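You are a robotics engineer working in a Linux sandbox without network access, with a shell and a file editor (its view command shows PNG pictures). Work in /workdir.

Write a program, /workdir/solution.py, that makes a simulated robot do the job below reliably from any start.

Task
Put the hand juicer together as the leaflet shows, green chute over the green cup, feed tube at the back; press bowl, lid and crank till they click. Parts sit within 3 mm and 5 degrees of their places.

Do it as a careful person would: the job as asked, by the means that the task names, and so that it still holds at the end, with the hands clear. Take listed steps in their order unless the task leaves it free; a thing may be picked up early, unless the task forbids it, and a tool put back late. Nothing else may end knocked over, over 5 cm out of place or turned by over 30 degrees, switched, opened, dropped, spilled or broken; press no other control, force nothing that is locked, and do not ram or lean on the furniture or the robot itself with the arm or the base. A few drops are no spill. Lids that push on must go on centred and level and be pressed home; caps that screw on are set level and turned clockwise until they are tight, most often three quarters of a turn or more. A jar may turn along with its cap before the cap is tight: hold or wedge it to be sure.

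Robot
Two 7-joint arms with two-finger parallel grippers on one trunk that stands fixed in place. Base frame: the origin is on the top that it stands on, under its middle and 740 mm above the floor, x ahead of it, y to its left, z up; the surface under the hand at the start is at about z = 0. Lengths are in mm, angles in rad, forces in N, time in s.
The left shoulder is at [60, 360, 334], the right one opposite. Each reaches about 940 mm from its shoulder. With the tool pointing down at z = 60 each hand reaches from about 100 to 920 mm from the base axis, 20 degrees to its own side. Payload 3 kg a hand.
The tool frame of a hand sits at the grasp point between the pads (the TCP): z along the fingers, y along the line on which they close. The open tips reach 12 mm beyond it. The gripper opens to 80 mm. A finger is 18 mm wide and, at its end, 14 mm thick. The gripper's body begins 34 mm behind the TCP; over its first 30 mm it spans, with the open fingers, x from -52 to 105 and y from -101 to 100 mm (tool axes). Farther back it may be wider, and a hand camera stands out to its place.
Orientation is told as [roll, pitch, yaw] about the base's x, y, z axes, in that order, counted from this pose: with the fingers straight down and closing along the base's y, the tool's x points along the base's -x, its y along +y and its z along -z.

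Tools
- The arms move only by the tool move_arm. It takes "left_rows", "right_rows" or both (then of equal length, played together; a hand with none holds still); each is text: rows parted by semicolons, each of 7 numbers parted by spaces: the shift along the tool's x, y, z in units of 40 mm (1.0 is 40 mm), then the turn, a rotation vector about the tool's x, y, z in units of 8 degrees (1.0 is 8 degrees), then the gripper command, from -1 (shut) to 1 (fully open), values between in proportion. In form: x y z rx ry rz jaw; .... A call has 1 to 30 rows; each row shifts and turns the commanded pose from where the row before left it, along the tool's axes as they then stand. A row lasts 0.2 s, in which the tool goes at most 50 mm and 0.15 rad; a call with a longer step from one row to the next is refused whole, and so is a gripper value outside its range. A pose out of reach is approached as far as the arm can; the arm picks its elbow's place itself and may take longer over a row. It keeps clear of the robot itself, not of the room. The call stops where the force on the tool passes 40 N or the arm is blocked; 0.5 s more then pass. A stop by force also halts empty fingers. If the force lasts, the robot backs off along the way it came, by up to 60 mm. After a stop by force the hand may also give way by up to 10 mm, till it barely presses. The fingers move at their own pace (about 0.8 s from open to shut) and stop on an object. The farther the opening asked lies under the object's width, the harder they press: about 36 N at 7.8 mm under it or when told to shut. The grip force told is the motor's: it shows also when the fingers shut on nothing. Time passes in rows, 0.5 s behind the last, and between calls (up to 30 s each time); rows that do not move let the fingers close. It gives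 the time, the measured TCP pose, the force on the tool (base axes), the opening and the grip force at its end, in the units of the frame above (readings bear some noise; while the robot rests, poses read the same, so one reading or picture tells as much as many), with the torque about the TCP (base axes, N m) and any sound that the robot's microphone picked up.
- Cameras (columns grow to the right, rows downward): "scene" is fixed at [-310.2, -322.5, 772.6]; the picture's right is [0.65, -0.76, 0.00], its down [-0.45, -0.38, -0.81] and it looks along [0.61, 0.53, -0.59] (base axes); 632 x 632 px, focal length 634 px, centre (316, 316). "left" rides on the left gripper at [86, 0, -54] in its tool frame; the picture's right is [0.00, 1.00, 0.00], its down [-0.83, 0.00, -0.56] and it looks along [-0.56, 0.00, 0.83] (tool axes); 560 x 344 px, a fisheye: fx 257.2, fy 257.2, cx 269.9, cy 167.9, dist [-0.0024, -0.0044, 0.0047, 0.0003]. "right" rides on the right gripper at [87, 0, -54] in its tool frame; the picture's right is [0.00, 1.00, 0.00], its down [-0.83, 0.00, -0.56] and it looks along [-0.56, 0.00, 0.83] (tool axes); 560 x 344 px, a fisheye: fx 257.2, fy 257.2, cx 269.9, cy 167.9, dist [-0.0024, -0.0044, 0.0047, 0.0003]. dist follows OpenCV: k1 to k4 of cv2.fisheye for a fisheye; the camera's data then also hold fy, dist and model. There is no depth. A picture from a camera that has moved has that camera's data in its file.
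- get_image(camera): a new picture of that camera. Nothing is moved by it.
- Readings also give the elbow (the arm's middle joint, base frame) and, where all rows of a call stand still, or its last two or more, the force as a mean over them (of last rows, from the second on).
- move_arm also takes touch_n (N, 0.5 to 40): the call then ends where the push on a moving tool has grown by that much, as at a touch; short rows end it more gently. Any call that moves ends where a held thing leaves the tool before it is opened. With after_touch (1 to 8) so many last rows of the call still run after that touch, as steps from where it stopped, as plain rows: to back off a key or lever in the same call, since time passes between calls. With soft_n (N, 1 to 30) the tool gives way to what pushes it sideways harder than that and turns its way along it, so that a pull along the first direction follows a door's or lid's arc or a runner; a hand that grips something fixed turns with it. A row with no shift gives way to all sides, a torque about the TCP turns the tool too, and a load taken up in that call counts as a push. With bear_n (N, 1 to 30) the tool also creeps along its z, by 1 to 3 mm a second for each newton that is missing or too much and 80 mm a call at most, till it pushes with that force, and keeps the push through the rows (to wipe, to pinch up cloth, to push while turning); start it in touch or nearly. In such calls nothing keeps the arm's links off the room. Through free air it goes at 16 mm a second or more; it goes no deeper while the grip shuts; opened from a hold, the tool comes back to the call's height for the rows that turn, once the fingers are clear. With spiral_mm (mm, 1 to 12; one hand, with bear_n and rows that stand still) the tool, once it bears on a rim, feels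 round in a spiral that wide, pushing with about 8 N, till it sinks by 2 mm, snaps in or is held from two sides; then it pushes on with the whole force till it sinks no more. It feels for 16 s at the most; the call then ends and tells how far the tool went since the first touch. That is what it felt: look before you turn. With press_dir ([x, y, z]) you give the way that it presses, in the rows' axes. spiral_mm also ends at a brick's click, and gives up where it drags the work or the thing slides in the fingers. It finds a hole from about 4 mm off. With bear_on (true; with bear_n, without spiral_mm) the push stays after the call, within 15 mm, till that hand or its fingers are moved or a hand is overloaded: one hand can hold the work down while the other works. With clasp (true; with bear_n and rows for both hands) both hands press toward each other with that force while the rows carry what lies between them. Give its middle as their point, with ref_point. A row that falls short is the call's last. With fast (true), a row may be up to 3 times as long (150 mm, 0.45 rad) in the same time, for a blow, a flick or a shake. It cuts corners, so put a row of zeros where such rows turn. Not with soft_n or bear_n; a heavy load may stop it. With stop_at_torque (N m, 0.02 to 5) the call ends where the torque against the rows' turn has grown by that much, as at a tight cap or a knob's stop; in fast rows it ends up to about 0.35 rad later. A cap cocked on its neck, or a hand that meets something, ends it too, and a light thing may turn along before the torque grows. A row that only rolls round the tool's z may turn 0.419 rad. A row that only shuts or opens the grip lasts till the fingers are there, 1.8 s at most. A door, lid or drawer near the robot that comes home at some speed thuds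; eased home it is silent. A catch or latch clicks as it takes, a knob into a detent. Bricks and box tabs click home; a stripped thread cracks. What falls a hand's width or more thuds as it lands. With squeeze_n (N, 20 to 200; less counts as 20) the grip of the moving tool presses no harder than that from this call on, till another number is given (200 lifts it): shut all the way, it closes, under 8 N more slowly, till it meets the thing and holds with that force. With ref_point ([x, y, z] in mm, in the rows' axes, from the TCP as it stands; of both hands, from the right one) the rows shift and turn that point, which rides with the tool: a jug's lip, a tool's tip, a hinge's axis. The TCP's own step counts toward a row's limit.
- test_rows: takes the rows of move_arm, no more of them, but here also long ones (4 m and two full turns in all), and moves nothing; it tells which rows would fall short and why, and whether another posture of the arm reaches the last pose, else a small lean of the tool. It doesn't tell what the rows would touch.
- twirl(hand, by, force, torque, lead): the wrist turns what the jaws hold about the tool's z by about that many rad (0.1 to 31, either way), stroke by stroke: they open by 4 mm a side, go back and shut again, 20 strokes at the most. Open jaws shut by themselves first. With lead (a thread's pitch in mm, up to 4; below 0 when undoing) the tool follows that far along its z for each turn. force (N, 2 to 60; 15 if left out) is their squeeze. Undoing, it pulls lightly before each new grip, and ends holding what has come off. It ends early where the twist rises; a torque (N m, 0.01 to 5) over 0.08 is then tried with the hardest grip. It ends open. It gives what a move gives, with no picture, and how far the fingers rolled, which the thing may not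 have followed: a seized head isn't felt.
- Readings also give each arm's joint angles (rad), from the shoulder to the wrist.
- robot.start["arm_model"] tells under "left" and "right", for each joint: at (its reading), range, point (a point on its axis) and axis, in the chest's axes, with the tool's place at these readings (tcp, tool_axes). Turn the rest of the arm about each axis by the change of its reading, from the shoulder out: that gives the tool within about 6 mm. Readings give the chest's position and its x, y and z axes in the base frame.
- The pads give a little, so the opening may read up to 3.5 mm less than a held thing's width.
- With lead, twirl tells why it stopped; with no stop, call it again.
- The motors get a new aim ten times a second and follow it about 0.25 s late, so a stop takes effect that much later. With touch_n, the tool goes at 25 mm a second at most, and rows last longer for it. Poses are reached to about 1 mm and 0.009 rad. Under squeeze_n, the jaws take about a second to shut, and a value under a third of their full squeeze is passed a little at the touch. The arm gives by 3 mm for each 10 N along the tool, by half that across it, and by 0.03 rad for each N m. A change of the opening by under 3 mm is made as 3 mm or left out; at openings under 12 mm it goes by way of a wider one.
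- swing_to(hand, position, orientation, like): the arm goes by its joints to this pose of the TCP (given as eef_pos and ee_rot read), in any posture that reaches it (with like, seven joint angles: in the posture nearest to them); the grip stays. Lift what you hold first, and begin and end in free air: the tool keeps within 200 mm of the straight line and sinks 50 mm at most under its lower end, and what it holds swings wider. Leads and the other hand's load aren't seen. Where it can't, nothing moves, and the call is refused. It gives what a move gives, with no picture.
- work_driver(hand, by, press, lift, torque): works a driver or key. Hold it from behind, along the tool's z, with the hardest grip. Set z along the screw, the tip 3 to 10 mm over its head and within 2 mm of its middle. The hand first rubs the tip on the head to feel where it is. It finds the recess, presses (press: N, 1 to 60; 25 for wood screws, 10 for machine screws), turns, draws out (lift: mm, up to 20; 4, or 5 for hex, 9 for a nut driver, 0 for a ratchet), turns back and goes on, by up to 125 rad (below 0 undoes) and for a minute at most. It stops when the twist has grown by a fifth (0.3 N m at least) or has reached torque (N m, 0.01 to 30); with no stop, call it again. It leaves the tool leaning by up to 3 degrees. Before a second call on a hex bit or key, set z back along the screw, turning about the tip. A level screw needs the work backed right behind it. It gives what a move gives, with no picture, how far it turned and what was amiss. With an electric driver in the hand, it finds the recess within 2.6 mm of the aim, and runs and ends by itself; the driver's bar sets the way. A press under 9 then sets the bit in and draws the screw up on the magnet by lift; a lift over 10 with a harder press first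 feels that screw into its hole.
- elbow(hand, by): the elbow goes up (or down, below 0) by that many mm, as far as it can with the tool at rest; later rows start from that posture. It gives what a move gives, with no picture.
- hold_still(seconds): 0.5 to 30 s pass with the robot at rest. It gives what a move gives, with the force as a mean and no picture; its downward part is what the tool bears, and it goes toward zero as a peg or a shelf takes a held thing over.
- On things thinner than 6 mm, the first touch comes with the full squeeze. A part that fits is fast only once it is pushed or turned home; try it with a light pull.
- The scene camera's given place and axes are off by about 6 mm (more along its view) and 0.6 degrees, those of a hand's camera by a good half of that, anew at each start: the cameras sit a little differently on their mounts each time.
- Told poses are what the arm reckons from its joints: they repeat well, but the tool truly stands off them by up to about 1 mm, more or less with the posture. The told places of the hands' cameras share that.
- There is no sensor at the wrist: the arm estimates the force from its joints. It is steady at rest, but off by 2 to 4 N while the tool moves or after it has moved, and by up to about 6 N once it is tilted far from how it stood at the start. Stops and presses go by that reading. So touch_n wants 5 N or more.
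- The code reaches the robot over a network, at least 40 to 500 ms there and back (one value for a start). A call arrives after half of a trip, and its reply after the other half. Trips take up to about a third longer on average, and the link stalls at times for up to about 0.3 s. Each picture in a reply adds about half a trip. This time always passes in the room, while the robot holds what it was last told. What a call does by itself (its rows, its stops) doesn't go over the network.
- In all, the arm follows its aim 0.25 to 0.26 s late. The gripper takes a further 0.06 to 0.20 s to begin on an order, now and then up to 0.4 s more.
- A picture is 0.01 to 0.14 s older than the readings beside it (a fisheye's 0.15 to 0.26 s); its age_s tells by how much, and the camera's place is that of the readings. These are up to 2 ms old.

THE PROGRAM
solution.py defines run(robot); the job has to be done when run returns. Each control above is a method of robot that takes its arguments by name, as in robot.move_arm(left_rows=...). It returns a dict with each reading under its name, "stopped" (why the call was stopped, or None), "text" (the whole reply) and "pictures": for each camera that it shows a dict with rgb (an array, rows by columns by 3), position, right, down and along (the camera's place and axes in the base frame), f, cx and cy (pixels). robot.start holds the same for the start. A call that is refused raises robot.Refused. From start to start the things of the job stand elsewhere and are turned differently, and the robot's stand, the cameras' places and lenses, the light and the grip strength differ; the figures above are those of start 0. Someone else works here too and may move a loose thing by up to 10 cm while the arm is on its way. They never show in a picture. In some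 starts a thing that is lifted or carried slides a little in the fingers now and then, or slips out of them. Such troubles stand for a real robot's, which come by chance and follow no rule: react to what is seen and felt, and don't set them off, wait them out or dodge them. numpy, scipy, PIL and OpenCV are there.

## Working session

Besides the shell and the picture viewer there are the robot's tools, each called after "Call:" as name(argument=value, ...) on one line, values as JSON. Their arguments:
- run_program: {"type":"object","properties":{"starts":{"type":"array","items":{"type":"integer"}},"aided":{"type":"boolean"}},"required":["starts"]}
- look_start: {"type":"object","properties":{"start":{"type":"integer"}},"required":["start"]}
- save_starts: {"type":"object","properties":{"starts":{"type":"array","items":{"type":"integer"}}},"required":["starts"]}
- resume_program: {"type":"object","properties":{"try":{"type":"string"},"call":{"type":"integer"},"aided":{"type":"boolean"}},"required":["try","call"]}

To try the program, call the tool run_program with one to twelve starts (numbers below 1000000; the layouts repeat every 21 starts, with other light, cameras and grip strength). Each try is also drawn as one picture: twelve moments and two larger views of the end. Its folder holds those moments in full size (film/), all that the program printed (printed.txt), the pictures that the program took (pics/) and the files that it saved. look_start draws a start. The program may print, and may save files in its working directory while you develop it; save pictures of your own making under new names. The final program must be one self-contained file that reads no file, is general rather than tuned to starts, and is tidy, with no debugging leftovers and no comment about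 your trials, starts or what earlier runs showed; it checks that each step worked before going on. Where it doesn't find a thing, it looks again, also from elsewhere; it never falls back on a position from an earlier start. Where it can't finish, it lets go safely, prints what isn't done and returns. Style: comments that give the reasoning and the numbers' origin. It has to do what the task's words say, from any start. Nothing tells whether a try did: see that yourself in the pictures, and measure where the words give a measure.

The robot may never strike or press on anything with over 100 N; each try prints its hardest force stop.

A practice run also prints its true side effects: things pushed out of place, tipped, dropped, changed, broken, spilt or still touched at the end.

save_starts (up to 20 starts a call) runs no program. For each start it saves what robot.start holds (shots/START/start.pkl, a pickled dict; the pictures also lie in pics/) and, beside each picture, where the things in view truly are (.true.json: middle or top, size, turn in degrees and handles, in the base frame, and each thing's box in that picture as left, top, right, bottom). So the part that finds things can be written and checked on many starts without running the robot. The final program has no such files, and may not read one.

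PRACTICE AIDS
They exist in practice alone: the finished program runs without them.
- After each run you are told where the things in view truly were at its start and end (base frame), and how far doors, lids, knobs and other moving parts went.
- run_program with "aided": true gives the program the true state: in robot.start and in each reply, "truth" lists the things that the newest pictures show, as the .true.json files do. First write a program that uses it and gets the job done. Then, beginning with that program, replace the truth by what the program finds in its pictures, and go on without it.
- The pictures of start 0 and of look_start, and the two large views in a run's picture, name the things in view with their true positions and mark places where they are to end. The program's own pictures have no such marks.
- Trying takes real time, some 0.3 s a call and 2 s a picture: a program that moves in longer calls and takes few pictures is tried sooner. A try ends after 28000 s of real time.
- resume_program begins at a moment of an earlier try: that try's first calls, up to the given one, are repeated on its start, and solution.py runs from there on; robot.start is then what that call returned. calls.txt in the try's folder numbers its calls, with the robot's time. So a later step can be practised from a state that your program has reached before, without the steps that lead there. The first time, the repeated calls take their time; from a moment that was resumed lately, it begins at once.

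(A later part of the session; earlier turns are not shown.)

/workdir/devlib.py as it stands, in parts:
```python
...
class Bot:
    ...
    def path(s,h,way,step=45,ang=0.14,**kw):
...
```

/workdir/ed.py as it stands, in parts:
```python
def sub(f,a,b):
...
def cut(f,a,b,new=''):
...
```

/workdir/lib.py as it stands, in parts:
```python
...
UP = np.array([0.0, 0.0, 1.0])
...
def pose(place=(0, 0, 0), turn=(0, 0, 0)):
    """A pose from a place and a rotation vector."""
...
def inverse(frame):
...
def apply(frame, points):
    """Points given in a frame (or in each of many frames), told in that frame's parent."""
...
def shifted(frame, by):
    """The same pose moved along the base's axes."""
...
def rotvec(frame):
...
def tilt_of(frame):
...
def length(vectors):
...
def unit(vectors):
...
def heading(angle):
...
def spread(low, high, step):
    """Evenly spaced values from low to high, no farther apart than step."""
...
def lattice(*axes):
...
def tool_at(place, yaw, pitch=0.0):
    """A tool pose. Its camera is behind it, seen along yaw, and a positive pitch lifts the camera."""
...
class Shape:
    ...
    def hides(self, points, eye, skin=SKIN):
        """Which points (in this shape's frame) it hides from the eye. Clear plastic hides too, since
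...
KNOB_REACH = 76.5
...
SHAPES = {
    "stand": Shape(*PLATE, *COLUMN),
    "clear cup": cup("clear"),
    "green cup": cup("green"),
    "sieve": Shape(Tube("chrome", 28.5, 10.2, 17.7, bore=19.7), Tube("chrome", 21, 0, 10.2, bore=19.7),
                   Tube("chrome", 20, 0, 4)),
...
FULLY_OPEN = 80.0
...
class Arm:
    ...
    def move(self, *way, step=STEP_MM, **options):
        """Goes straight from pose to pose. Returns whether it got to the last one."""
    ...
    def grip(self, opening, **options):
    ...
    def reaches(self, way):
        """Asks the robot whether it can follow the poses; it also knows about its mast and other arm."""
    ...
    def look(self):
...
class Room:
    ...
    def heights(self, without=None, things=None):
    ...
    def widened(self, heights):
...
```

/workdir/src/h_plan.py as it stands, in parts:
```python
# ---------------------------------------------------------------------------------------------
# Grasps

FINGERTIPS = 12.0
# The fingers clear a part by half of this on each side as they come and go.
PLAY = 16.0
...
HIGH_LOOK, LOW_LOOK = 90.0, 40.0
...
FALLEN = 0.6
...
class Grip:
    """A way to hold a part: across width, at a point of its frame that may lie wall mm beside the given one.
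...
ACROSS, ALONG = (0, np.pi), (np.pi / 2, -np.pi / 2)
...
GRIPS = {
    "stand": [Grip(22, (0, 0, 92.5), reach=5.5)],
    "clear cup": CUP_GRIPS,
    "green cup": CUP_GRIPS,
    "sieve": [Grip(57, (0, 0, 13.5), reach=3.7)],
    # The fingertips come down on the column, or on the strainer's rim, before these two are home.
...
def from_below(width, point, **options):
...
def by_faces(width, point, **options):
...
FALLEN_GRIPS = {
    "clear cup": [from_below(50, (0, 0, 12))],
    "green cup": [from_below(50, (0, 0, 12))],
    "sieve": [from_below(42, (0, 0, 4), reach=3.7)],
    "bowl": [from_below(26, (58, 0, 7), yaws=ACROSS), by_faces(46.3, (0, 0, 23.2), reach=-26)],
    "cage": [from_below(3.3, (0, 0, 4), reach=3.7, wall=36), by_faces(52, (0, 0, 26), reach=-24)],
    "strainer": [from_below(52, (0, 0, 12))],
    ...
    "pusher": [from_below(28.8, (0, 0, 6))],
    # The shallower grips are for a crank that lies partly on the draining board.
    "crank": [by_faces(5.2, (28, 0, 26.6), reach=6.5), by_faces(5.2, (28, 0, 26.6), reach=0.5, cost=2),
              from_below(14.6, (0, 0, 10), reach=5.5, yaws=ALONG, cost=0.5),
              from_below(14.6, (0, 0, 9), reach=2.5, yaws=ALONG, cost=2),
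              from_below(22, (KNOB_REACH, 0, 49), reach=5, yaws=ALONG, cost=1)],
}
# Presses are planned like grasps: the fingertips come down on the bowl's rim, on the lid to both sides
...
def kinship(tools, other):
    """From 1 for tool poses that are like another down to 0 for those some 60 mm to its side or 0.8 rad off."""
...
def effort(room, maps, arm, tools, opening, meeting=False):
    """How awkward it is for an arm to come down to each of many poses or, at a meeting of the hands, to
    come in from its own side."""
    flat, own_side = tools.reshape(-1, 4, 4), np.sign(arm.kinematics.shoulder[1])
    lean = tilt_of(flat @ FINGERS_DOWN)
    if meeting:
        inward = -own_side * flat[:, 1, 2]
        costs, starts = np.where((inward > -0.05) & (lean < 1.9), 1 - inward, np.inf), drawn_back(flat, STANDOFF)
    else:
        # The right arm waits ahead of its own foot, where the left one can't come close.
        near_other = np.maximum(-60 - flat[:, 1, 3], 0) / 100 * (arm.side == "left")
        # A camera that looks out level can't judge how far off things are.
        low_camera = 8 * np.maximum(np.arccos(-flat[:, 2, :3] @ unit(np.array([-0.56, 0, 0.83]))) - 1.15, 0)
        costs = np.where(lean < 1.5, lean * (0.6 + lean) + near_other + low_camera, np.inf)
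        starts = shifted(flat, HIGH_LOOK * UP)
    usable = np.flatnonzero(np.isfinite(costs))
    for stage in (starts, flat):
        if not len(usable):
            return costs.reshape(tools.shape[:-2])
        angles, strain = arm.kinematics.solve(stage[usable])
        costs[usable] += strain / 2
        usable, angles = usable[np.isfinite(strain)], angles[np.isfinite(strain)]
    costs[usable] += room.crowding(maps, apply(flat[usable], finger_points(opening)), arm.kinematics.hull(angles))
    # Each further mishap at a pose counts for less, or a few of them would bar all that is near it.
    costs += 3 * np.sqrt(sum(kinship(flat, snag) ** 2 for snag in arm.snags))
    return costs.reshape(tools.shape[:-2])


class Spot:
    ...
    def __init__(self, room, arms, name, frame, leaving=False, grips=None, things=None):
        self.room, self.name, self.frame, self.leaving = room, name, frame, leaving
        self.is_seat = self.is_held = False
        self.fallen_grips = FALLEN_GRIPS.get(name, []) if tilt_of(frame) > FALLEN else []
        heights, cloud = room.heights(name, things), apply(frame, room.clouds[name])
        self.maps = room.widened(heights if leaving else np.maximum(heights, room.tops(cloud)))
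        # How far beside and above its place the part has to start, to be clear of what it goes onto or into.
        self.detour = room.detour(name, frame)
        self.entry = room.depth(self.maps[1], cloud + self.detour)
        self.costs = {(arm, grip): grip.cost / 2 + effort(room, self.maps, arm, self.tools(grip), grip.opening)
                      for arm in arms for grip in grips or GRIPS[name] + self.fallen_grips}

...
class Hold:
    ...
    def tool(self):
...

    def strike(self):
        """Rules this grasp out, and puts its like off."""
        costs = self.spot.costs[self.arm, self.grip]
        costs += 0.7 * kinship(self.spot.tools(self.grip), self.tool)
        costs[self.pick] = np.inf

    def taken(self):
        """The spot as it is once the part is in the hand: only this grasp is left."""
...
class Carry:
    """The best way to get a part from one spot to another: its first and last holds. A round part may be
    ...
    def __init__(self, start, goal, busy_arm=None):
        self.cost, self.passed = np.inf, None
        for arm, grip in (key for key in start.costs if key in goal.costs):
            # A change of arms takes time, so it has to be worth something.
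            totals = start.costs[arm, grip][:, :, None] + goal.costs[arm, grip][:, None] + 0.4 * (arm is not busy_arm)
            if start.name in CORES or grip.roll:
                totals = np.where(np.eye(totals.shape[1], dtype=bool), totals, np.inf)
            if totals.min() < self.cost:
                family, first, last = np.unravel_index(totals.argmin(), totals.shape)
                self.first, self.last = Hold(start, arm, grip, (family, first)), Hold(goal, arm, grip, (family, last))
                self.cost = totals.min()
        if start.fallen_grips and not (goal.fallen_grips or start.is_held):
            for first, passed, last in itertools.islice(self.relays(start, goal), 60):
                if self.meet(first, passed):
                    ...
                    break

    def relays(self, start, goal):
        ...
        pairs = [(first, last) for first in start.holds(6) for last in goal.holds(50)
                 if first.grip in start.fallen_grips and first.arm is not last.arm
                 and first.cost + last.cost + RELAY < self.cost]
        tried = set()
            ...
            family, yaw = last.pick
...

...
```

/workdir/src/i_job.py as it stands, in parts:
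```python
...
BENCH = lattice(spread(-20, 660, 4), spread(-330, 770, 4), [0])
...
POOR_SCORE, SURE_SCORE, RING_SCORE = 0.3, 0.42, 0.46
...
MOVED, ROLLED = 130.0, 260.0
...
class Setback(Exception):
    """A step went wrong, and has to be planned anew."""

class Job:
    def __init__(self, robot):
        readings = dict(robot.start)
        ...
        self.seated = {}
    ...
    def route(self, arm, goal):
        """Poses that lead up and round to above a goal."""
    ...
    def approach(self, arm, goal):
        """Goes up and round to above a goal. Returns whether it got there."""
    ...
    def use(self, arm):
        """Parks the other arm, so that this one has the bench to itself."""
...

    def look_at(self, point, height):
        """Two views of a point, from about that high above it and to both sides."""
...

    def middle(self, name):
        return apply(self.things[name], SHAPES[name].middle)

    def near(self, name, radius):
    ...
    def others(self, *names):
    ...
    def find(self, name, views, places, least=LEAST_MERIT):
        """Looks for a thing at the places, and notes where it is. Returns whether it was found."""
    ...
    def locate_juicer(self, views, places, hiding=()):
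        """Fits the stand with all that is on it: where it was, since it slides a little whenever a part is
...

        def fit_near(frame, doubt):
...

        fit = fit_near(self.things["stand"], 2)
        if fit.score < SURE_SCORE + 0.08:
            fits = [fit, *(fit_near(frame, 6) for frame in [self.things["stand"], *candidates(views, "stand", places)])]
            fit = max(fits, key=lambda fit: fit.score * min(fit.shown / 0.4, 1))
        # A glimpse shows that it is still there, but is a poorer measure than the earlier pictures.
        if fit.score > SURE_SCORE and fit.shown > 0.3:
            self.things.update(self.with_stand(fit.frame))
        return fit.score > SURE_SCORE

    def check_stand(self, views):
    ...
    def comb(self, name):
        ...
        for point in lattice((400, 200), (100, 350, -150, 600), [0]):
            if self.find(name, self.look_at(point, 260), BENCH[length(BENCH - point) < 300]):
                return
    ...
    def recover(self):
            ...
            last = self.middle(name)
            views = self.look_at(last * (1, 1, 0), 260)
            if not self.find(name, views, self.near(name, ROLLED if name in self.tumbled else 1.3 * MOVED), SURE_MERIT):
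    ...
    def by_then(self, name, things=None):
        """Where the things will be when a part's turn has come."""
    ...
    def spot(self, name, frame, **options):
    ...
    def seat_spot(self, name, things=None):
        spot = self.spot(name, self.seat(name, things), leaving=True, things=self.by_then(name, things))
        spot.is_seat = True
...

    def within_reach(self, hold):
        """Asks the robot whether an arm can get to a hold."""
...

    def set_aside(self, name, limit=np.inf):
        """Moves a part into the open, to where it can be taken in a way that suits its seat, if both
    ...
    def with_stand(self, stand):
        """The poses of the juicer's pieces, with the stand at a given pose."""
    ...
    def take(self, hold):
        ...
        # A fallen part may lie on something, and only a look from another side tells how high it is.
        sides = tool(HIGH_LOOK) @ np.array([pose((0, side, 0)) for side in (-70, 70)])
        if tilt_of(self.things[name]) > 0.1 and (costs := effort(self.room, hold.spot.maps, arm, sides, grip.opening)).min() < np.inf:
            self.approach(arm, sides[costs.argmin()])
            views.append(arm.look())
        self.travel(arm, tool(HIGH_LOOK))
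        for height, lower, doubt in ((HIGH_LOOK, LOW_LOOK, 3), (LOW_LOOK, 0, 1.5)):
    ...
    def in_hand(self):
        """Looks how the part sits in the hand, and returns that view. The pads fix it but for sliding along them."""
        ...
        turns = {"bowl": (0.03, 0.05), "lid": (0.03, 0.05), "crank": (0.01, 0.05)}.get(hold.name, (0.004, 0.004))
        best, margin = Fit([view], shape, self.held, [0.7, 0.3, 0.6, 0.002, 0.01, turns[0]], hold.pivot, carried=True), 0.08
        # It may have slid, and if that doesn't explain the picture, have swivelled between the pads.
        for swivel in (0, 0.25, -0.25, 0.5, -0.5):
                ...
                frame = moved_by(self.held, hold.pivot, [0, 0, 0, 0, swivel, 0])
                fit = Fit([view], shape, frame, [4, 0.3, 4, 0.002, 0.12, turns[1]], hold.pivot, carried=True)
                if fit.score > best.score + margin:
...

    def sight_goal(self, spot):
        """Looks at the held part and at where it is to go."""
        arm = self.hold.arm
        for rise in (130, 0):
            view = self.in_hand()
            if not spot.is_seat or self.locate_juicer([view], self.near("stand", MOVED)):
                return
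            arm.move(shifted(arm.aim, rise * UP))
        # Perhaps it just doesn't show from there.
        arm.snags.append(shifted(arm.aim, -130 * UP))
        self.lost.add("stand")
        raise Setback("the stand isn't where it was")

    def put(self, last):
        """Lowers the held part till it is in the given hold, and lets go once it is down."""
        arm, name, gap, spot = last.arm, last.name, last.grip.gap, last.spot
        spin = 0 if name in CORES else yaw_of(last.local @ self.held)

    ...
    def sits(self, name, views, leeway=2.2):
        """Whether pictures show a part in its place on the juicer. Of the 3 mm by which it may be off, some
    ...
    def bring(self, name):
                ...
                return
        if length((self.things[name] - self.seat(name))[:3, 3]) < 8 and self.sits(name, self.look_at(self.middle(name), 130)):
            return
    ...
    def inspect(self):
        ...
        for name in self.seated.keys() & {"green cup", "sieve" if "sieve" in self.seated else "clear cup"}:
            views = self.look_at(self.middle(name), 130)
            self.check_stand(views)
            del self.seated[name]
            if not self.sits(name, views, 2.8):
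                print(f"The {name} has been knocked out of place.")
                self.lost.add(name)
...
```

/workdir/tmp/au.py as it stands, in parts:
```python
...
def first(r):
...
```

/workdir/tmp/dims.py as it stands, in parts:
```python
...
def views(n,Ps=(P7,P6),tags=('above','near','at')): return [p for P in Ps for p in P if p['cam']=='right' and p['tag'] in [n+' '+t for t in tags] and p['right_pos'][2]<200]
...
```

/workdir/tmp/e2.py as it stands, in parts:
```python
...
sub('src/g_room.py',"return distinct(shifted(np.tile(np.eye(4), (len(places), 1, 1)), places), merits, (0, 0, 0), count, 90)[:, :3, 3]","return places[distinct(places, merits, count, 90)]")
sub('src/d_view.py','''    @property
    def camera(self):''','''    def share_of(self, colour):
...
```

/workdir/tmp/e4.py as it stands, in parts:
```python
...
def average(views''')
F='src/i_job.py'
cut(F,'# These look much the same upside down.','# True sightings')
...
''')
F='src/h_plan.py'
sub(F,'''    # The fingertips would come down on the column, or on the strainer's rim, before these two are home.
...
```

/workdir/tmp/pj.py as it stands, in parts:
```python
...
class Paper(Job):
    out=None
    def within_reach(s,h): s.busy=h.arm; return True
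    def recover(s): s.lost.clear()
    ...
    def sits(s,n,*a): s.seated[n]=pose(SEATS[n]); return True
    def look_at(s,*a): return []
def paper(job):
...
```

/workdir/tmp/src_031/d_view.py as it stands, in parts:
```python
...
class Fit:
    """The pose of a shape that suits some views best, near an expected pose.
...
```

```bash
cd /workdir; python3 sm.py 34 | cut -c1-3800
```

```text
034_start126: <#31 79.9   swung> | clear#82 [crank to 511 337 2]L4relay 0.4/0.3 SLID[22](0.23>0.52 #2) | clear c#138 R 0.0/0.0 m0.33(v25) hand[27]0.49 | green c#166 R 0.0/0.0 | sieve#195 R 0.3/0.3 | ring#225 R 0.0/0.0 !!the ring lies otherwise than it seemed | ring#235 R 0.3/0.3 m0.34(v42) m0.34(v43) | inspect#262 | bowl#278 L 0.0/0.0 snap | cage#325 R 0.6/0.6 | straine#358 t R 0.3/0.3 <#375 74.0   ['right hand out of reach,']> !!the hand didn't get down to the strainer | straine#375 t R 0.5/0.6 | auger#415 R 0.0/0.0 | washer#440 R 0.0/0.0 SLID[73](0.23>0.61 #1) HERR[-0.8, 4.7, -1.1] HERR[-1.2, 4.6, -0.9] HERR[-0.7, 3.6, -0.2] | lid#489 L 0.3/0.3 snap | pusher#542 R 0.0/0.0 | crank#570 R1 0.3/0.0 snap | inspect#610 sits[97,0.49 {REFUSED #624 swing_to 266 252 232 } {end t779 real 999 swings 132}
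034_start131: <#31 80.1   swung> | clear#82 | clear c#82 R 0.0/0.0 | green c#108 R 0.0/0.0 | sieve#133 R 0.3/0.3 <#137 72.6   swung> <#138 72.6   swung> <#139 72.6   swung> | ring#165 R 0.0/0.0 | inspect#190 | bowl#206 L 0.0/0.0 snap | cage#254 R 0.0/0.0 <#273 3.5   ['right hand out of reach,']> | straine#287 R 0.0/0.0 | auger#313 R 0.0/0.0 | washer#336 R 0.3/0.3 | lid#359 R 0.0/0.0 snap | pusher#396 R 0.3/0.3 | crank#422 R1 0.0/0.0 {unpeg tilt -0.070 blue 0.115} MISS[1.9, -0.4, -0.5, 1.0] snap | inspect#464 {end t654 real 827 swings 81}
034_start132: <#31 80.0   swung> | clear#82 [stand to 327 400 0]R 0.3/0.3 {REFUSED #87 swing_to 289 400 192 } m0.26(v18) m0.28(v19) | clear c#102 t L1 0.8/0.8 MISS[2.5, -1.3, 0.1] | green c#135 R 0.0/0.0 | sieve#165 t t L 0.6/0.6 | ring#217 L 0.3/0.3 | inspect#240 | bowl#256 L 0.6/0.6 {REFUSED #289 swing_to 326 398 174 } snap | cage#296 L 0.6/0.6 | straine#323 L 0.6/0.6 | auger#349 R 0.3/0.3 | washer#380 R 0.3/0.3 SLID[65](0.21>0.39 #2) HERR[0.7, 0.3, -4.3] R 0.6/0.6 hand[66]0.40 HERR[0.7, 1.2, -3.9] | lid#410 L 0.6/0.6 fit_[70]0.48 fit_[71]0.46 !!the stand isn't where it was L 0.6/0.6 {refind stand [74, 75] True 326 397 1 tilt 0.0 err -1.4 -2.4 1.0 y0.4 m0.00/0.82 1s} | lid#456 L 0.6/0.6 {REFUSED #492 swing_to 327 398 220 } snap | pusher#499 R 0.3/0.3 | crank#526 R1 0.0/0.0 m0.35(v87) m0.31(v88) {unpeg tilt -0.000 blue 0.129} SLID[90](0.35>0.49 #3) snap | inspect#566 {REFUSED #576 swing_to 303 318 230 } <#577 79.7   ['right hand out of reach,']> {REFUSED #581 swing_to 168 352 230 } <#582 79.7   ['right hand out of reach,']> {end t946 real 1107 swings 101}
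034_start135: | clear#83 | clear c#83 R 0.3/0.3 | green c#108 R 0.0/0.0 | sieve#134 t t t L 0.6/0.6 {REFUSED #157 swing_to 141 -252 126 } m0.32(v29) SLID[30](0.59>0.67 #1) HERR[-3.6, -1.7, 0.5] HERR[-4.8, -1.8, 0.7] | ring#182 L 0.0/0.0 SLID[36](0.19>0.51 #1) sits[37]0.29 !!NOT SITTING !!the ring doesn't seem to sit in its place | ring#215 R 0.0/0.0 m0.31(v38) !!the ring lies otherwise than it seemed | ring#228 sits[39,0.41 !!NOT SITTING R 0.2/0.0 | inspect#265 | bowl#281 R 0.0/0.0 snap | cage#320 R 0.0/0.0 | straine#347 R 0.0/0.0 | auger#375 R 0.6/0.6 | washer#402 {no plan} [crank to 391 238 7]R2 0.1/0.1 SLID[73](0.49>0.58 #1) | washer#431 R 0.3/0.3 | lid#457 R 0.3/0.3 m0.33(v81) m0.34(v82) snap | pusher#497 R 0.0/0.0 | crank#526 R2relay 0.1/0.1 hand[95]0.41 MISS[1.9, -0.4, -0.5, 1.0] snap | inspect#596 {end t829 real 984 swings 118}
034_start136: | clear#82 | clear c#82 R 0.3/0.3 {REFUSED #98 swing_to 345 399 188 } | green c#110 R 0.0/0.0 | sieve#137 R 0.3/0.3 {REFUSED #153 swing_to 348 400 159 } | ring#166 R 0.0/0.0 | inspect#191 {REFUSED #206 swing_to 249 335 193 } <#207 79.9   ['right hand out of reach,']> | bowl#209 L 0.6/0.6 snap | cage#255 L 1.1/1.1 | straine#290 R 0.3/0.3 | auger#325 R 0.0/0.0 | washer#351 R 0.0/0.0 SLID[64](0.27>0.57 #3) | lid#398 L 0.6/0.6 fit_[72]0.46 fit_[73]0.36 !!the stand isn't where it was L 0.6/0.6 <#439 79.9   swung> {refind stand [76, 77] True 330 315 -1 tilt 0.0 err -1.4 0.1 -0.5 y0.0 m0.00/0.82 1s} | lid#445 L 0.6/0.6 HERR[-0.4, 2.2, 5.6] snap | pusher#501 R 0.0/0.0 | crank#526 R1 0.1/0.0 {unpeg tilt -0.073 blue 0.125} snap | inspect#568 {REFUSED #574 swing_to 236 217 233 } {REFUSED #584 swing_to 249 335 230 } <#585 79.4   ['right hand out of reach,']> sits[99,0.00 !!NOT SITTING {REFUSED #593 swing_to 249 335 260 } <#594 79.4   ['right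 hand out of reach,']> {refind sieve [101, 102] True 542 332 29 tilt 2.1 err 188.8 -68.3 -38.7 m0.45/0.55 14s} | clear c#596 {REFUSED #602 swing_to 248 335 230 } <#603 79.4   ['right hand out of reach,']> sits[103,0.00 !!NOT SITTING L 0.6/0.6 m0.27(v105) {refind clear cup [105] True 342 400 8 tilt 0.0 err -3.9 -1.1 -3.8 m0.29/0.38 0s} m0.29(v105) {refind clear cup [105] True 342 400 8 tilt 0.0 err -4.0 -1.2 -3.8 m0.29/0.38 0s} !!the clear cup isn't where it was {refind clear cup [106, 107] False 1s} {refind clear cup [124, 125] True 347 400 61 tilt 3.1 err 0.8 -0.6 -3.3 m0.27/0.35 45s} | clear c#705 {no plan} L2relay 0.5/0.0 m0.16(v127) !!the clear cup lies otherwise than it seemed | clear c#722 sits[128,0.42 !!NOT SITTING L 0.6/0.6 m0.27(v130) m0.32(v131) !!the grip on the clear cup failed | clear c#747 L 0.8/0.8 m0.11(v132) {refind clear cup [132] True 415 294 36 tilt 1.9 err 44.2 -107.8 -10.5 m0.27/0.62 5s} !!the clear cup has moved | clear c#756 {no plan} !!there is no way to take the clear cup {refind clear cup [133, 134] False 19s} {refind clear cup [151, 152] True 549 159 30 tilt 1.5 err 177.6 -242.6 -7.0 m0.31/0.41 61s} | clear c#841 {no plan} R 0.5/1.1 m0.09(v154) {refind clear cup [154] True 527 118 61 tilt 2.8 err 179.1 -291.4 -1.0 m0.35/0.48 6s} !!the clear cup has moved | clear c#853 {no plan} !!there is no way to take the clear cup {refind clear cup [155, 156] True 436 -62 30 tilt 1.5 err 115.9 -462.7 -4.8 m0.37/0.50 11s} | clear c#867 L 0.4/1.1 m0.13(v158) {refind clear cup [158] True 388 -47 23 tilt 1.5 err 41.7 -421.8 -11.9 m0.28/0.51 7s} !!the clear cup has moved | clear c#880 L 0.4/1.1 m0.08(v160) {refind clear cup [160] True 378 -39 19 tilt 0.7 err 32.6 -456.4 0.9 m0.26/0.46 6s} !!the clear cup has moved | clear c#891 L1 0.5/0.8 m0.06(v162) {refind clear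 cup [162] True 419 73 47 tilt 1.9 err 48.4 -329.0 0.3 m0.25/0.50 5s} !!the clear cup has moved | clear c#905 R2relay 0.1/1.1 m0.06(v164) {refind clear cup [164] True 435 161 24 tilt 1.3 err 64.1 -240.9 -6.5 m0.31/0.51 4s} !!the clear cup has moved | clear c#923 R2relay 0.1/1.1 m0.29(v166) !!the clear cup lies otherwise than it seemed | clear c#941 L1 0.3/1.1 m0.03(v168) {refind clear cup [168] True 531 222 49 tilt 3.0 err 183.5 -174.9 -14.2 m0.24/0.36 5s} !!the clear cup has moved | clear c#959 {no plan} !!there is no way to take the clear cup !!the clear cup has been tried too often {end t1301 real 1447 swings 188}
034_start144: found green cup 357 -204 1 err 1.3 -4.1 0.7 found ring 480 111 21 err 2.0 -4.1 2.5 | clear#83 | clear c#83 R 0.3/0.3 | green c#108 R 0.3/0.3 | sieve#134 R 0.0/0.0 | ring#162 R 0.0/0.0 | inspect#187 | bowl#203 R 0.0/0.0 snap | cage#237 R 0.0/0.0 <#246 19.2   ['right hand out of reach,']> !!the hand didn't get down to the cage | cage#246 t R 0.3/0.3 <#258 19.2   ['right hand out of reach,']> !!the hand didn't get down to the cage | cage#258 t R 0.5/0.5 !!the hand didn't get down to the cage | cage#276 t t t R 0.8/0.8 <#296 3.1   ['right hand out of reach,']> SLID[52](0.37>0.49 #1) SLID[55](0.37>0.46 #1) hand[56]0.43 hand[57]0.45 HERR[-1.8, 1.0, 3.6] hand[58]0.43 hand[59]0.48 hand[60]0.44 hand[61]0.45 hand[62]0.45 hand[63]0.45 hand[64]0.48 !!the cage doesn't go down into its place R 0.8/0.8 | cage#388 t t R 0.5/0.6 !!the hand didn't get down to the cage | cage#405 t t t R 0.8/0.8 <#426 2.1   ['right hand out of reach,']> | straine#437 R 0.3/0.3 | auger#466 L 0.0/0.0 m0.35(v80) SLID[82](0.53>0.63 #1) | washer#498 L 0.0/0.0 SLID[88](0.50>0.63 #1) | lid#530 R 0.0/0.0 m0.03(v90) {refind lid [90] True 406 346 0 tilt 0.0 err 0.9 -1.7 0.0 y60.0 m0.28/0.44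 1s} !!the lid has moved | lid#543 R 0.0/0.0 m0.30(v91) {refind lid [91] True 406 348 1 tilt 0.0 err 0.9 -0.4 0.4 y-1.7 m0.42/0.66 1s} snap | pusher#584 R 0.0/0.0 | crank#613 {no plan} !!there is no way to take the crank {refind crank [102, 103] True 435 -36 3 tilt 0.2 err 0.5 -2.8 1.8 m0.47/0.58 20s} | crank#623 {no plan} !!there is no way to take the crank {refind crank [104, 105] True 434 -36 3 tilt 0.2 err 0.1 -2.8 1.6 m0.46/0.57 19s} | crank#631 {no plan} !!there is no way to take the crank {refind crank [106, 107] True 435 -36 2 tilt 0.2 err 0.3 -2.9 1.6 m0.46/0.56 21s} | crank#639 {no plan} !!there is no way to take the crank {refind crank [108, 109] True 434 -36 2 tilt 0.2 err 0.3 -2.5 0.9 m0.47/0.58 24s} | crank#647 {no plan} !!there is no way to take the crank {refind crank [110, 111] True 434 -35 3 tilt 0.2 err 0.1 -2.7 2.0 m0.46/0.56 21s} | crank#655 {no plan} !!there is no way to take the crank {refind crank [112, 113] True 434 -36 3 tilt 0.2 err 0.4 -2.8 1.6 m0.46/0.57 21s} | crank#663 {no plan} !!there is no way to take the crank {refind crank [114, 115] True 435 -36 2 tilt 0.2 err 0.6 -2.7 1.4 m0.47/0.57 23s} | crank#671 {no plan} !!there is no way to take the crank {refind crank [116, 117] True 435 -36 1 tilt 0.2 err 0.8 -2.6 0.3 m0.46/0.57 21s} | crank#679 {no plan} !!there is no way to take the crank {refind crank [118, 119] True 435 -36 3 tilt 0.2 err 0.2 -2.7 2.1 m0.46/0.57 22s} | crank#687 {no plan} !!there is no way to take the crank {refind crank [120, 121] True 434 -36 3 tilt 0.2 err 0.3 -2.8 1.5 m0.46/0.57 22s} | crank#695 {no plan} !!there is no way to take the crank {refind crank [122, 123] True 434 -36 3 tilt 0.2 err 0.2 -2.6 1.6 m0.45/0.55 17s} | crank#703 {no plan} !!there is no way to take the crank {refind crank [124, 125] True 435 -36 3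 tilt 0.2 err 0.1 -3.0 2.3 m0.46/0.56 17s} | crank#711 {no plan} !!there is no way to take the crank {refind crank [126, 127] True 434 -36 4 tilt 0.2 err 0.1 -2.6 2.3 m0.47/0.57 17s} | crank#719 {no plan} !!there is no way to take the crank {refind crank [128, 129] True 435 -36 3 tilt 0.2 err 0.1 -2.8 2.5 m0.46/0.56 17s} | crank#727 {no plan} !!there is no way to take the crank {refind crank [130, 131] True 434 -36 3 tilt 0.2 err 0.3 -2.8 1.5 m0.46/0.57 17s} | crank#735 {no plan} !!there is no way to take the crank !!the crank has been tried too often {end t1181 real 1540 swings 130}
```

```bash
cd /workdir; grep -n "fit_near" runs/034_start132/log.txt | grep -E "\[(70|71|77|78|79)\]" | head -30; grep -h "fit_near" runs/03[014]*/log.txt | awk '{for(i=1;i<=NF;i++) if($i=="score"){s=$(i+1);h=$(i+3)}; if(s>0.42) printf "%.1f\n", h}' | sort | uniq -c; cat tmp/cv.py; cat tmp/fb.py | head -40
```

```text
233:    fit fit_near [70] score 0.48 shown 0.07 step 0.7 -2.7 -0.2 / 0.0 -0.0 0.7
234:    fit fit_near [70] score 0.48 shown 0.08 step 1.0 -3.0 -0.2 / -0.0 -0.0 1.0
235:    fit fit_near [70] score 0.11 shown 0.23 step 11.9 -5.9 -0.0 / -0.0 0.0 2.3
236:    fit fit_near [70] score 0.30 shown 0.06 step -1.1 1.0 0.0 / -0.0 -0.0 0.0
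237:    fit fit_near [70] score 0.16 shown 0.50 step 2.2 13.2 0.3 / 0.0 0.0 -1.0
238:    fit fit_near [70] score 0.24 shown 0.07 step 1.3 -1.9 -0.1 / 0.0 -0.0 -4.1
239:    fit fit_near [70] score 0.31 shown 0.10 step -6.6 -7.9 -0.2 / 0.0 0.0 1.7
240:    fit fit_near [70] score 0.28 shown 0.04 step 0.9 -11.8 -0.0 / 0.0 0.0 -1.5
244:    fit fit_near [71] score 0.46 shown 0.06 step -0.4 -2.8 -0.0 / 0.0 -0.0 -0.4
245:    fit fit_near [71] score 0.46 shown 0.06 step -0.4 -3.1 -0.0 / 0.0 -0.0 -0.5
246:    fit fit_near [71] score 0.23 shown 0.11 step -4.5 7.3 0.0 / -0.0 -0.0 -0.0
247:    fit fit_near [71] score 0.21 shown 0.15 step -5.2 6.0 0.0 / -0.0 -0.0 -0.0
248:    fit fit_near [71] score 0.24 shown 0.11 step 7.4 -1.7 0.1 / 0.0 0.0 0.0
249:    fit fit_near [71] score 0.00 shown 0.00 step 0.0 0.0 0.0 / 0.0 0.0 0.0
250:    fit fit_near [71] score 0.24 shown 0.07 step 3.8 -10.5 0.0 / 0.0 0.0 -3.5
251:    fit fit_near [71] score 0.19 shown 0.03 step 5.5 -3.9 -0.0 / 0.0 0.0 1.3
273:    fit fit_near [78] score 0.60 shown 0.15 step -0.2 0.3 -0.4 / -0.1 -0.1 -0.1
277:    fit fit_near [79] score 0.63 shown 0.17 step -0.2 1.3 -0.2 / -0.2 0.1 0.4
      1 0.0
      9 0.1
      2 0.2
     20 0.3
     43 0.4
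     51 0.5
     64 0.6
     79 0.7
    109 0.8
    137 0.9
    106 1.0
"""coverage: random resting poses near the juicer -> which grips are feasible"""
from au import *
ALL=spread(0,2*np.pi,0.262)[1:]; R12=spread(0,2*np.pi,0.53)[1:]
EXTRA={'crank':{'knob any':Grip(22,(KNOB_REACH,0,49),reach=5,yaws=R12,pitches=spread(-1.9,1.9,0.32),play=24),
 'arm edges':Grip(12,(40,0,26.6),reach=3,yaws=ACROSS,pitches=ALL),
 'knob ends':by_faces(39,(KNOB_REACH,0,43.5),reach=3),'hub ends':by_faces(30.9,(0,0,15.5),reach=3),
 'arm50':by_faces(5.2,(50,0,26.6),reach=3),
 'hub any':Grip(14.6,(0,0,12),reach=3,yaws=R12,pitches=ALL)}}
def sample_poses(job,name,n,rng):
    S=job.things['stand']; things=job.by_then(name); things={k:f for k,f in things.items() if k=='stand' or list(SEATS).index(k)<list(SEATS).index(name)}
    h=job.room.widened(job.room.heights(things=things))[0]; out=[]
    ways=[f for f in rests(name,True) if apply(f,SHAPES[name].points)[:,2].min()<3]
    groups=collections.defaultdict(list)
    for w in ways: groups[round(tilt_of(w),1)].append(w)
    while len(out)<n:
        p=S[:3,3]*(1,1,0)+np.r_[rng.uniform(-260,260,2),0]
        if length(p-S[:3,3])>260 or p[0]<110 or job.room.gaps(p[None])[0]<10: continue
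        if name=='crank': f=restings(name,p)[rng.integers(24)]; f=about(p,[rng.uniform(0,6.3)*UP])[0]@f
        else:
            g=list(groups.values())[rng.integers(len(groups))]; f=yawed(rng.uniform(0,6.3),p)@g[0]@yawed(rng.uniform(0,6.3))
        pts=apply(f,job.room.clouds[name])
        if pts[:,2].min()<-2 or (h[job.room.cells(pts)]>np.maximum(pts[:,2],1)).any(): continue
        out.append(f)
    return things,out
def one(a):
    name,r=a; job,truth=first(r); rng=np.random.default_rng(1); things,fs=sample_poses(job,name,N,rng); res=[]
    for f in fs:
        base=GRIPS[name]+(FALLEN_GRIPS.get(name,[]) if tilt_of(f)>FALLEN or name=='crank' else []); ex=EXTRA.get(name,{})
        s=job.spot(name,f,things=things,grips=base+list(ex.values())); c=lambda g:min(s.costs[a,g].min() for a in job.arms)
        res.append((r,f,round(tilt_of(f),1),[c(g) for g in base],{k:c(g) for k,g in ex.items()}))
    return name,res
N=int(os.environ.get('N',8))
if __name__=='__main__':
    from multiprocessing import Pool
    cv2.setNumThreads(1); names=[a.replace('_',' ') for a in sys.argv[1:]] or list(SEATS); R=collections.defaultdict(list)
    with Pool(2) as p:
        for n,res in p.imap(one,[(n,r) for n in names for r in ('31:107','34:136','29:76','34:126')]): R[n]+=res
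    pickle.dump(R,open('cv.pkl','wb'))
    for n,res in R.items():
        by=collections.defaultdict(list)
        for x in res: by[x[2]].append(min(x[3])<np.inf)
        print(n,{float(k):'%d/%d'%(sum(v),len(v)) for k,v in sorted(by.items())},{k:sum(min(x[3])==np.inf>x[4][k] for x in res) for k in res[0][4]},'left',sum(min(x[3]+list(x[4].values()))==np.inf for x in res))
"""finder benchmark on saved views"""
import sys,os,glob,time
sys.path.insert(0,'/workdir'); sys.path.insert(0,'/workdir/tmp')
import pickle,numpy as np,lib,ov
from lib import *
import devjob
CASES=[('29:76','strainer',[48,49]),('29:76','strainer',list(range(50,70))),('29:76','pusher',[96,97]),('29:76','crank',[104,105]),('29:71','green cup',[25,26]),('29:83','ring',[39]),
('30:85','clear cup',[32,33]),('30:85','clear cup',[34,35]),('30:85','cage',[66,67]),('30:85','washer',[84,85]),
('30:86','sieve',[30,31]),('30:86','ring',[39,40]),('30:86','bowl',[48,49]),('30:86','lid',[92,93]),('30:86','pusher',[102,103]),
('30:87','clear cup',[20,21]),('30:87','clear cup',[27,28]),('30:89','clear cup',[19,20]),('30:89','clear cup',list(range(19,39))),('30:89','clear cup',[40,41]),
('30:92','green cup',[28,29]),('30:92','auger',[62,63]),('30:92','auger',list(range(62,82))),('30:92','auger',[82,83]),
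('30:93','sieve',[30,31]),('30:93','bowl',[47,48]),('30:93','auger',[65,66]),('30:93','crank',[91,92])]
def survey_views(r):
    views=[ov.view(r,i) for i in range(18)]; M={}
    for i in range(18,80):
        if len(M)<2 and os.path.exists(ov.rundir(r)+'/v%03d.pkl'%i): w=ov.view(r,i); M.setdefault(w.side,w.mount)
    for v in views: v.mount=M.setdefault(v.side,v.mount)
    return views
def casts(r):
    f='/workdir/tmp/cast_%s.pkl'%r
    if not os.path.exists(f):
        views=survey_views(r); R=Room([]); R.things.update(ov.view(r,18).things); R.learn_ground(views); pickle.dump({v.side:v.mount.cast for v in views},open(f,'wb'))
    return pickle.load(open(f,'rb'))
def setup(r,name,ids):
    d=ov.rundir(r); job=pickle.load(open(sorted(glob.glob(d+'/state_clear8*'))[0],'rb'))[0]; job.room.places=Room([]).places; devjob.patch(job)
    views=[ov.view(r,i) for i in ids]; C=casts(r)
    for v in views: v.mount.cast=C[v.side]
    job.things.update(views[-1].things); job.lost={name}; job.tumbled={name,'crank'}
    t=views[-1].truth[name]; return job,views,t
FITS=[]
def sight(views,name,frame,*a,**k):
    f=devjob._sight(views,name,frame,*a,**k); FITS.append(f); return f
lib.sighting=sight
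def case(k):
    r,name,ids=CASES[k]; job,views,t=setup(r,name,ids); FITS.clear(); t0=time.time()
    places=BENCH if len(ids)>8 else job.near(name,ROLLED)
    ok=Job.find(job,name,views,places,0.0); S=SHAPES[name]
    e=lambda fr: length(apply(fr,S.middle)-t['centre'])
    good=[f for f in FITS if e(f.frame)<9]; bad=[f for f in FITS if e(f.frame)>=9]
    show=lambda fs: (lambda f:'%.2f/%.2f t%.1f @%s'%(f.merit,f.score,tilt_of(f.frame),apply(f.frame,S.middle).round().astype(int).tolist()))(max(fs,key=lambda f:f.merit)) if fs else '-'
```

```bash
cd /workdir; cp -r src tmp/src_034; cat > tmp/e1.py <<'EOF'
import sys; sys.path.insert(0,'/workdir')
from ed import *
J='src/i_job.py'; P='src/h_plan.py'
# (a) planned looks
cut(J,'    def look_at(self, point, height):','    def middle(self, name):','''    def looks(self, name, points):
        """Views of some points on or round a thing, each from another side. The first are those in which
        the other things hide the least."""
        middle = points.mean(0)
        # Nearer than this, the hand would be among the things, or the points wouldn't fit in the picture.
        nearest = 190 + 1.1 * length(points - middle).max()
        stations = lattice(nearest * np.array([1, 1.3, 1.6]), spread(0, 2 * np.pi, 0.53)[1:], (-0.3, 0, 0.4, 0.8))
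        tools = np.array([tool_at(middle, yaw, pitch) @ pose(-CAMERA - far * GAZE) for far, yaw, pitch in stations])
        lines = np.reshape(np.broadcast_arrays(points, apply(tools, [CAMERA])), (2, -1, 3))
        hidden = np.zeros(lines.shape[1], bool)
        for shape, frame in self.others(name):
            hidden |= shape.hides(*apply(inverse(frame), lines))
        maps, sights = self.room.widened(self.room.heights()), tools[:, :3, :3] @ GAZE
        costs = np.array([effort(self.room, maps, arm, tools, FULLY_OPEN) for arm in self.arms])
        costs += 8 * hidden.reshape(len(tools), -1).mean(1) + stations[:, 0] / 80
        for _ in range(20):
            ways = [length(rotvec(inverse(arm.aim) @ tools)) / 3 + (arm is not self.busy) for arm in self.arms]
            side, index = np.unravel_index((costs + ways).argmin(), costs.shape)
            if costs[side, index] == np.inf:
                break
            self.use(arm := self.arms[side])
            arm.opening = FULLY_OPEN
            costs[side] += kinship(tools, tools[index])
            costs[side, index] = np.inf
            if arm.reaches(self.route(arm, tools[index])) and self.approach(arm, tools[index]):
                costs[:, sights @ sights[index] > np.cos(0.35)] = np.inf
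                yield arm.look()
        while True:
            yield self.busy.look()

    def looks_at(self, name):
        return self.looks(name, apply(self.things[name], SHAPES[name].sparse[0]))

    def look_round(self, name, place):
        """Two views of the table round a place."""
        return two(self.looks(name, place * (1, 1, 0) + lattice(spread(-100, 100, 50), spread(-100, 100, 50), [20])))

    def step_aside(self, arm, tool, maps, by):
        """Takes the hand to one side of a pose, for a look from there. Returns whether it got there."""
        sides = tool @ np.array([pose((0, side, 0)) for side in (-by, by)])
        costs = effort(self.room, maps, arm, sides, arm.opening)
        return costs.min() < np.inf and self.approach(arm, sides[costs.argmin()])

''')
sub(J,'''class Job:
''','''def two(looks):
    return [next(looks), next(looks)]


class Job:
''')
sub(J,'self.find(name, self.look_at(point, 260), BENCH','self.find(name, self.look_round(name, point), BENCH')
sub(J,'views = self.look_at(last * (1, 1, 0), 260)','views = self.look_round(name, last)')
sub(J,'self.sits(name, self.look_at(self.middle(name), 130))','self.sits(name, two(self.looks_at(name)))')
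sub('src/d_view.py','''

# ---------------------------------------------------------------------------------------------
# Pictures
''','''# The hand's camera, the line along which it looks, and one 11 degrees above that, well clear of the fingers.
CAMERA, AXIS, GAZE = np.array([86, 0, -54]), unit(np.array([-0.56, 0, 0.83])), unit(np.array([-0.39, 0, 0.92]))


# ---------------------------------------------------------------------------------------------
# Pictures
''')
sub(P,'np.arccos(-flat[:, 2, :3] @ unit(np.array([-0.56, 0, 0.83])))','np.arccos(np.clip(-flat[:, 2, :3] @ AXIS, -1, 1))')
# (b)
sub(J,'''        sides = tool(HIGH_LOOK) @ np.array([pose((0, side, 0)) for side in (-70, 70)])
        if tilt_of(self.things[name]) > 0.1 and (costs := effort(self.room, hold.spot.maps, arm, sides, grip.opening)).min() < np.inf:
            self.approach(arm, sides[costs.argmin()])
            views.append(arm.look())
''','''        if tilt_of(self.things[name]) > 0.1 and self.step_aside(arm, tool(HIGH_LOOK), hold.spot.maps, 70):
            views.append(arm.look())
''')
cut(J,'    def sight_goal(self, spot):','    def put(self, last):','''    def sight_goal(self, spot):
        """Looks at the held part and at where it is to go."""
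        arm, view = self.hold.arm, self.in_hand()
        if not spot.is_seat or self.locate_juicer([view], self.near("stand", MOVED)):
            return
        # The part may hide the juicer, or the juicer have been moved out of the picture.
        above = shifted(arm.aim, 70 * UP)
        if not self.step_aside(arm, above, spot.maps, 130):
            arm.move(shifted(above, 60 * UP))
        view = self.in_hand()
        arm.move(shifted(above, (arm.aim - above)[2, 3] * UP))
        if not self.locate_juicer([view], self.near("stand", MOVED)):
            arm.snags.append(shifted(above, -70 * UP))
            self.lost.add("stand")
            raise Setback("the stand isn't where it was")

''')
sub(J,'''            fit = max(fits, key=lambda fit: fit.score * min(fit.shown / 0.4, 1))
''','''            fit = max(fits, key=lambda fit: (is_sure(fit), fit.score * min(fit.shown / 0.4, 1)))
''')
sub(J,'''        fit = fit_near(self.things["stand"], 2)
''','''        def is_sure(fit):
            return fit.score > SURE_SCORE and fit.shown > 0.12

        fit = fit_near(self.things["stand"], 2)
''')
sub(J,'''        if fit.score > SURE_SCORE and fit.shown > 0.3:
            self.things.update(self.with_stand(fit.frame))
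        return fit.score > SURE_SCORE
''','''        if is_sure(fit) and fit.shown > 0.3:
            self.things.update(self.with_stand(fit.frame))
        return is_sure(fit)
''')
# (c)
sub(P,'''        self.fallen_grips = FALLEN_GRIPS.get(name, []) if tilt_of(frame) > FALLEN else []
''','''        self.fallen_grips = FALLEN_GRIPS.get(name, []) if not grips and (tilt_of(frame) > FALLEN or name == "crank") else []
''')
sub(P,'if start.fallen_grips and not (goal.fallen_grips or start.is_held):','if start.fallen_grips and not start.is_held and tilt_of(goal.frame) < FALLEN:')
sub(P,'''                 if first.grip in start.fallen_grips and first.arm is not last.arm
                 and first.cost''','''                 if first.grip in start.fallen_grips and last.grip not in goal.fallen_grips
                 and first.arm is not last.arm and first.cost''')
sub(J,'leaving=True, things=self.by_then(name, things))','leaving=True, grips=GRIPS[name], things=self.by_then(name, things))')
sub(P,'''    "bowl": [from_below(26, (58, 0, 7), yaws=ACROSS), by_faces(46.3, (0, 0, 23.2), reach=-26)],
''','''    "bowl": [from_below(26, (58, 0, 7), yaws=ACROSS), by_faces(46.3, (0, 0, 23.2), reach=-26),
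             from_below(10.6, (-58, 0, 7.5), yaws=ACROSS, cost=1)],
''')
sub(P,'''    # The shallower grips are for a crank that lies partly on the draining board.
''','''    # The crank gets these however it lies. The shallower ones are for when it is partly on the draining board.
''')
sub(P,'''              from_below(22, (KNOB_REACH, 0, 49), reach=5, yaws=ALONG, cost=1)],
''','''              by_faces(30.9, (0, 0, 15.5), reach=3, cost=3),
              Grip(22, (KNOB_REACH, 0, 49), reach=5, play=24, cost=1, yaws=spread(0, 2 * np.pi, 0.53)[1:],
                   pitches=spread(-1.9, 1.9, 0.32))],
''')
# (d)
cut(J,'    def within_reach(self, hold):','    def set_aside(','''    def within_reach(self, hold, slack):
        """Asks the robot whether an arm can get to a hold, and to the places slack mm round it."""
        self.use(hold.arm)
        round_about = [shifted(hold.tool, slack * heading(bearing)) for bearing in spread(0, 2 * np.pi, 1.6)[1:]]
        return hold.arm.reaches([*self.route(hold.arm, shifted(hold.tool, HIGH_LOOK * UP)), hold.tool, *round_about])

    def plan(self, start, goal):
        """The best carry that the robot agrees it can reach, or None."""
        doubted = set()
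        for _ in range(60):
            carry = Carry(start, goal, self.busy)
            if carry.cost == np.inf:
                break
            for hold in (carry.last, carry.first):
                # A close look will shift the hold by a few mm, so one that is only just within reach is put off.
                key = hold.spot, hold.arm, hold.grip, hold.pick
                if not (hold.spot.is_held or key in doubted or self.within_reach(hold, 6)):
                    doubted.add(key)
                    hold.put_off(1.5 if self.within_reach(hold, 0) else np.inf)
                    break
            else:
                return carry
        return None

''')
sub(P,'''    def strike(self):
        """Rules this grasp out, and puts its like off."""''','''    def put_off(self, by):
        """Adds to this grasp's cost, and a little to that of its like."""''')
sub(P,'costs[self.pick] = np.inf\n\n    def taken','costs[self.pick] += by\n\n    def taken')
# (e)
sub(J,'''        best, margin = Fit([view], shape, self.held, [0.7, 0.3, 0.6, 0.002, 0.01, turns[0]], hold.pivot, carried=True), 0.08
''','''        # Pinched by its wall with the pads' corners, a part may also tip toward one of them.
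        tip = 0.06 if hold.grip.width < 4 else 0.002
        best, margin = Fit([view], shape, self.held, [0.7, 0.3, 0.6, 0.002, 0.01, turns[0]], hold.pivot, carried=True), 0.08
''')
sub(J,'[4, 0.3, 4, 0.002, 0.12, turns[1]]','[4, 0.3, 4, tip, 0.12, turns[1]]')
# (f)
cut(J,'            views = self.look_at(self.middle(name), 130)\n            self.check_stand(views)','                print(f"The {name} has been knocked','''            looks = self.looks_at(name)
            self.check_stand(views := two(looks))
            del self.seated[name]
            # One poor pair of pictures is no reason to take the juicer apart again.
            if not (self.sits(name, views, 2.8) or self.sits(name, two(looks), 2.8)):
''')
EOF
python3 tmp/e1.py && python3 build.py && python3 -c "import lib" && cd tmp && sed -i 's/def within_reach(s,h):/def within_reach(s,h,k):/; s/def look_at(s,\*a): return \[\]/def looks_at(s,*a): return iter(range(9))/' pj.py && sed -i "s/29:83'/29:83 34:136 34:144'/" au.py && OMP_NUM_THREADS=1 timeout 550 python3 pj.py 34:144 34:126 34:135 27:54 29:76 30:85
```

```text
18 34:144 89s (crank>203 17 2.1)
 0 34:126 83s (crank>511 337 5.1)
 9 34:135 101s sieve 5.4 (crank>391 236 2.0) crank 3.2R
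12 27:54 40s crank 4.2R
13 29:76 42s pushe 5.1 crank 5.0R
 1 30:85 81s (crank>229 -60 2.9) crank 3.4R
```

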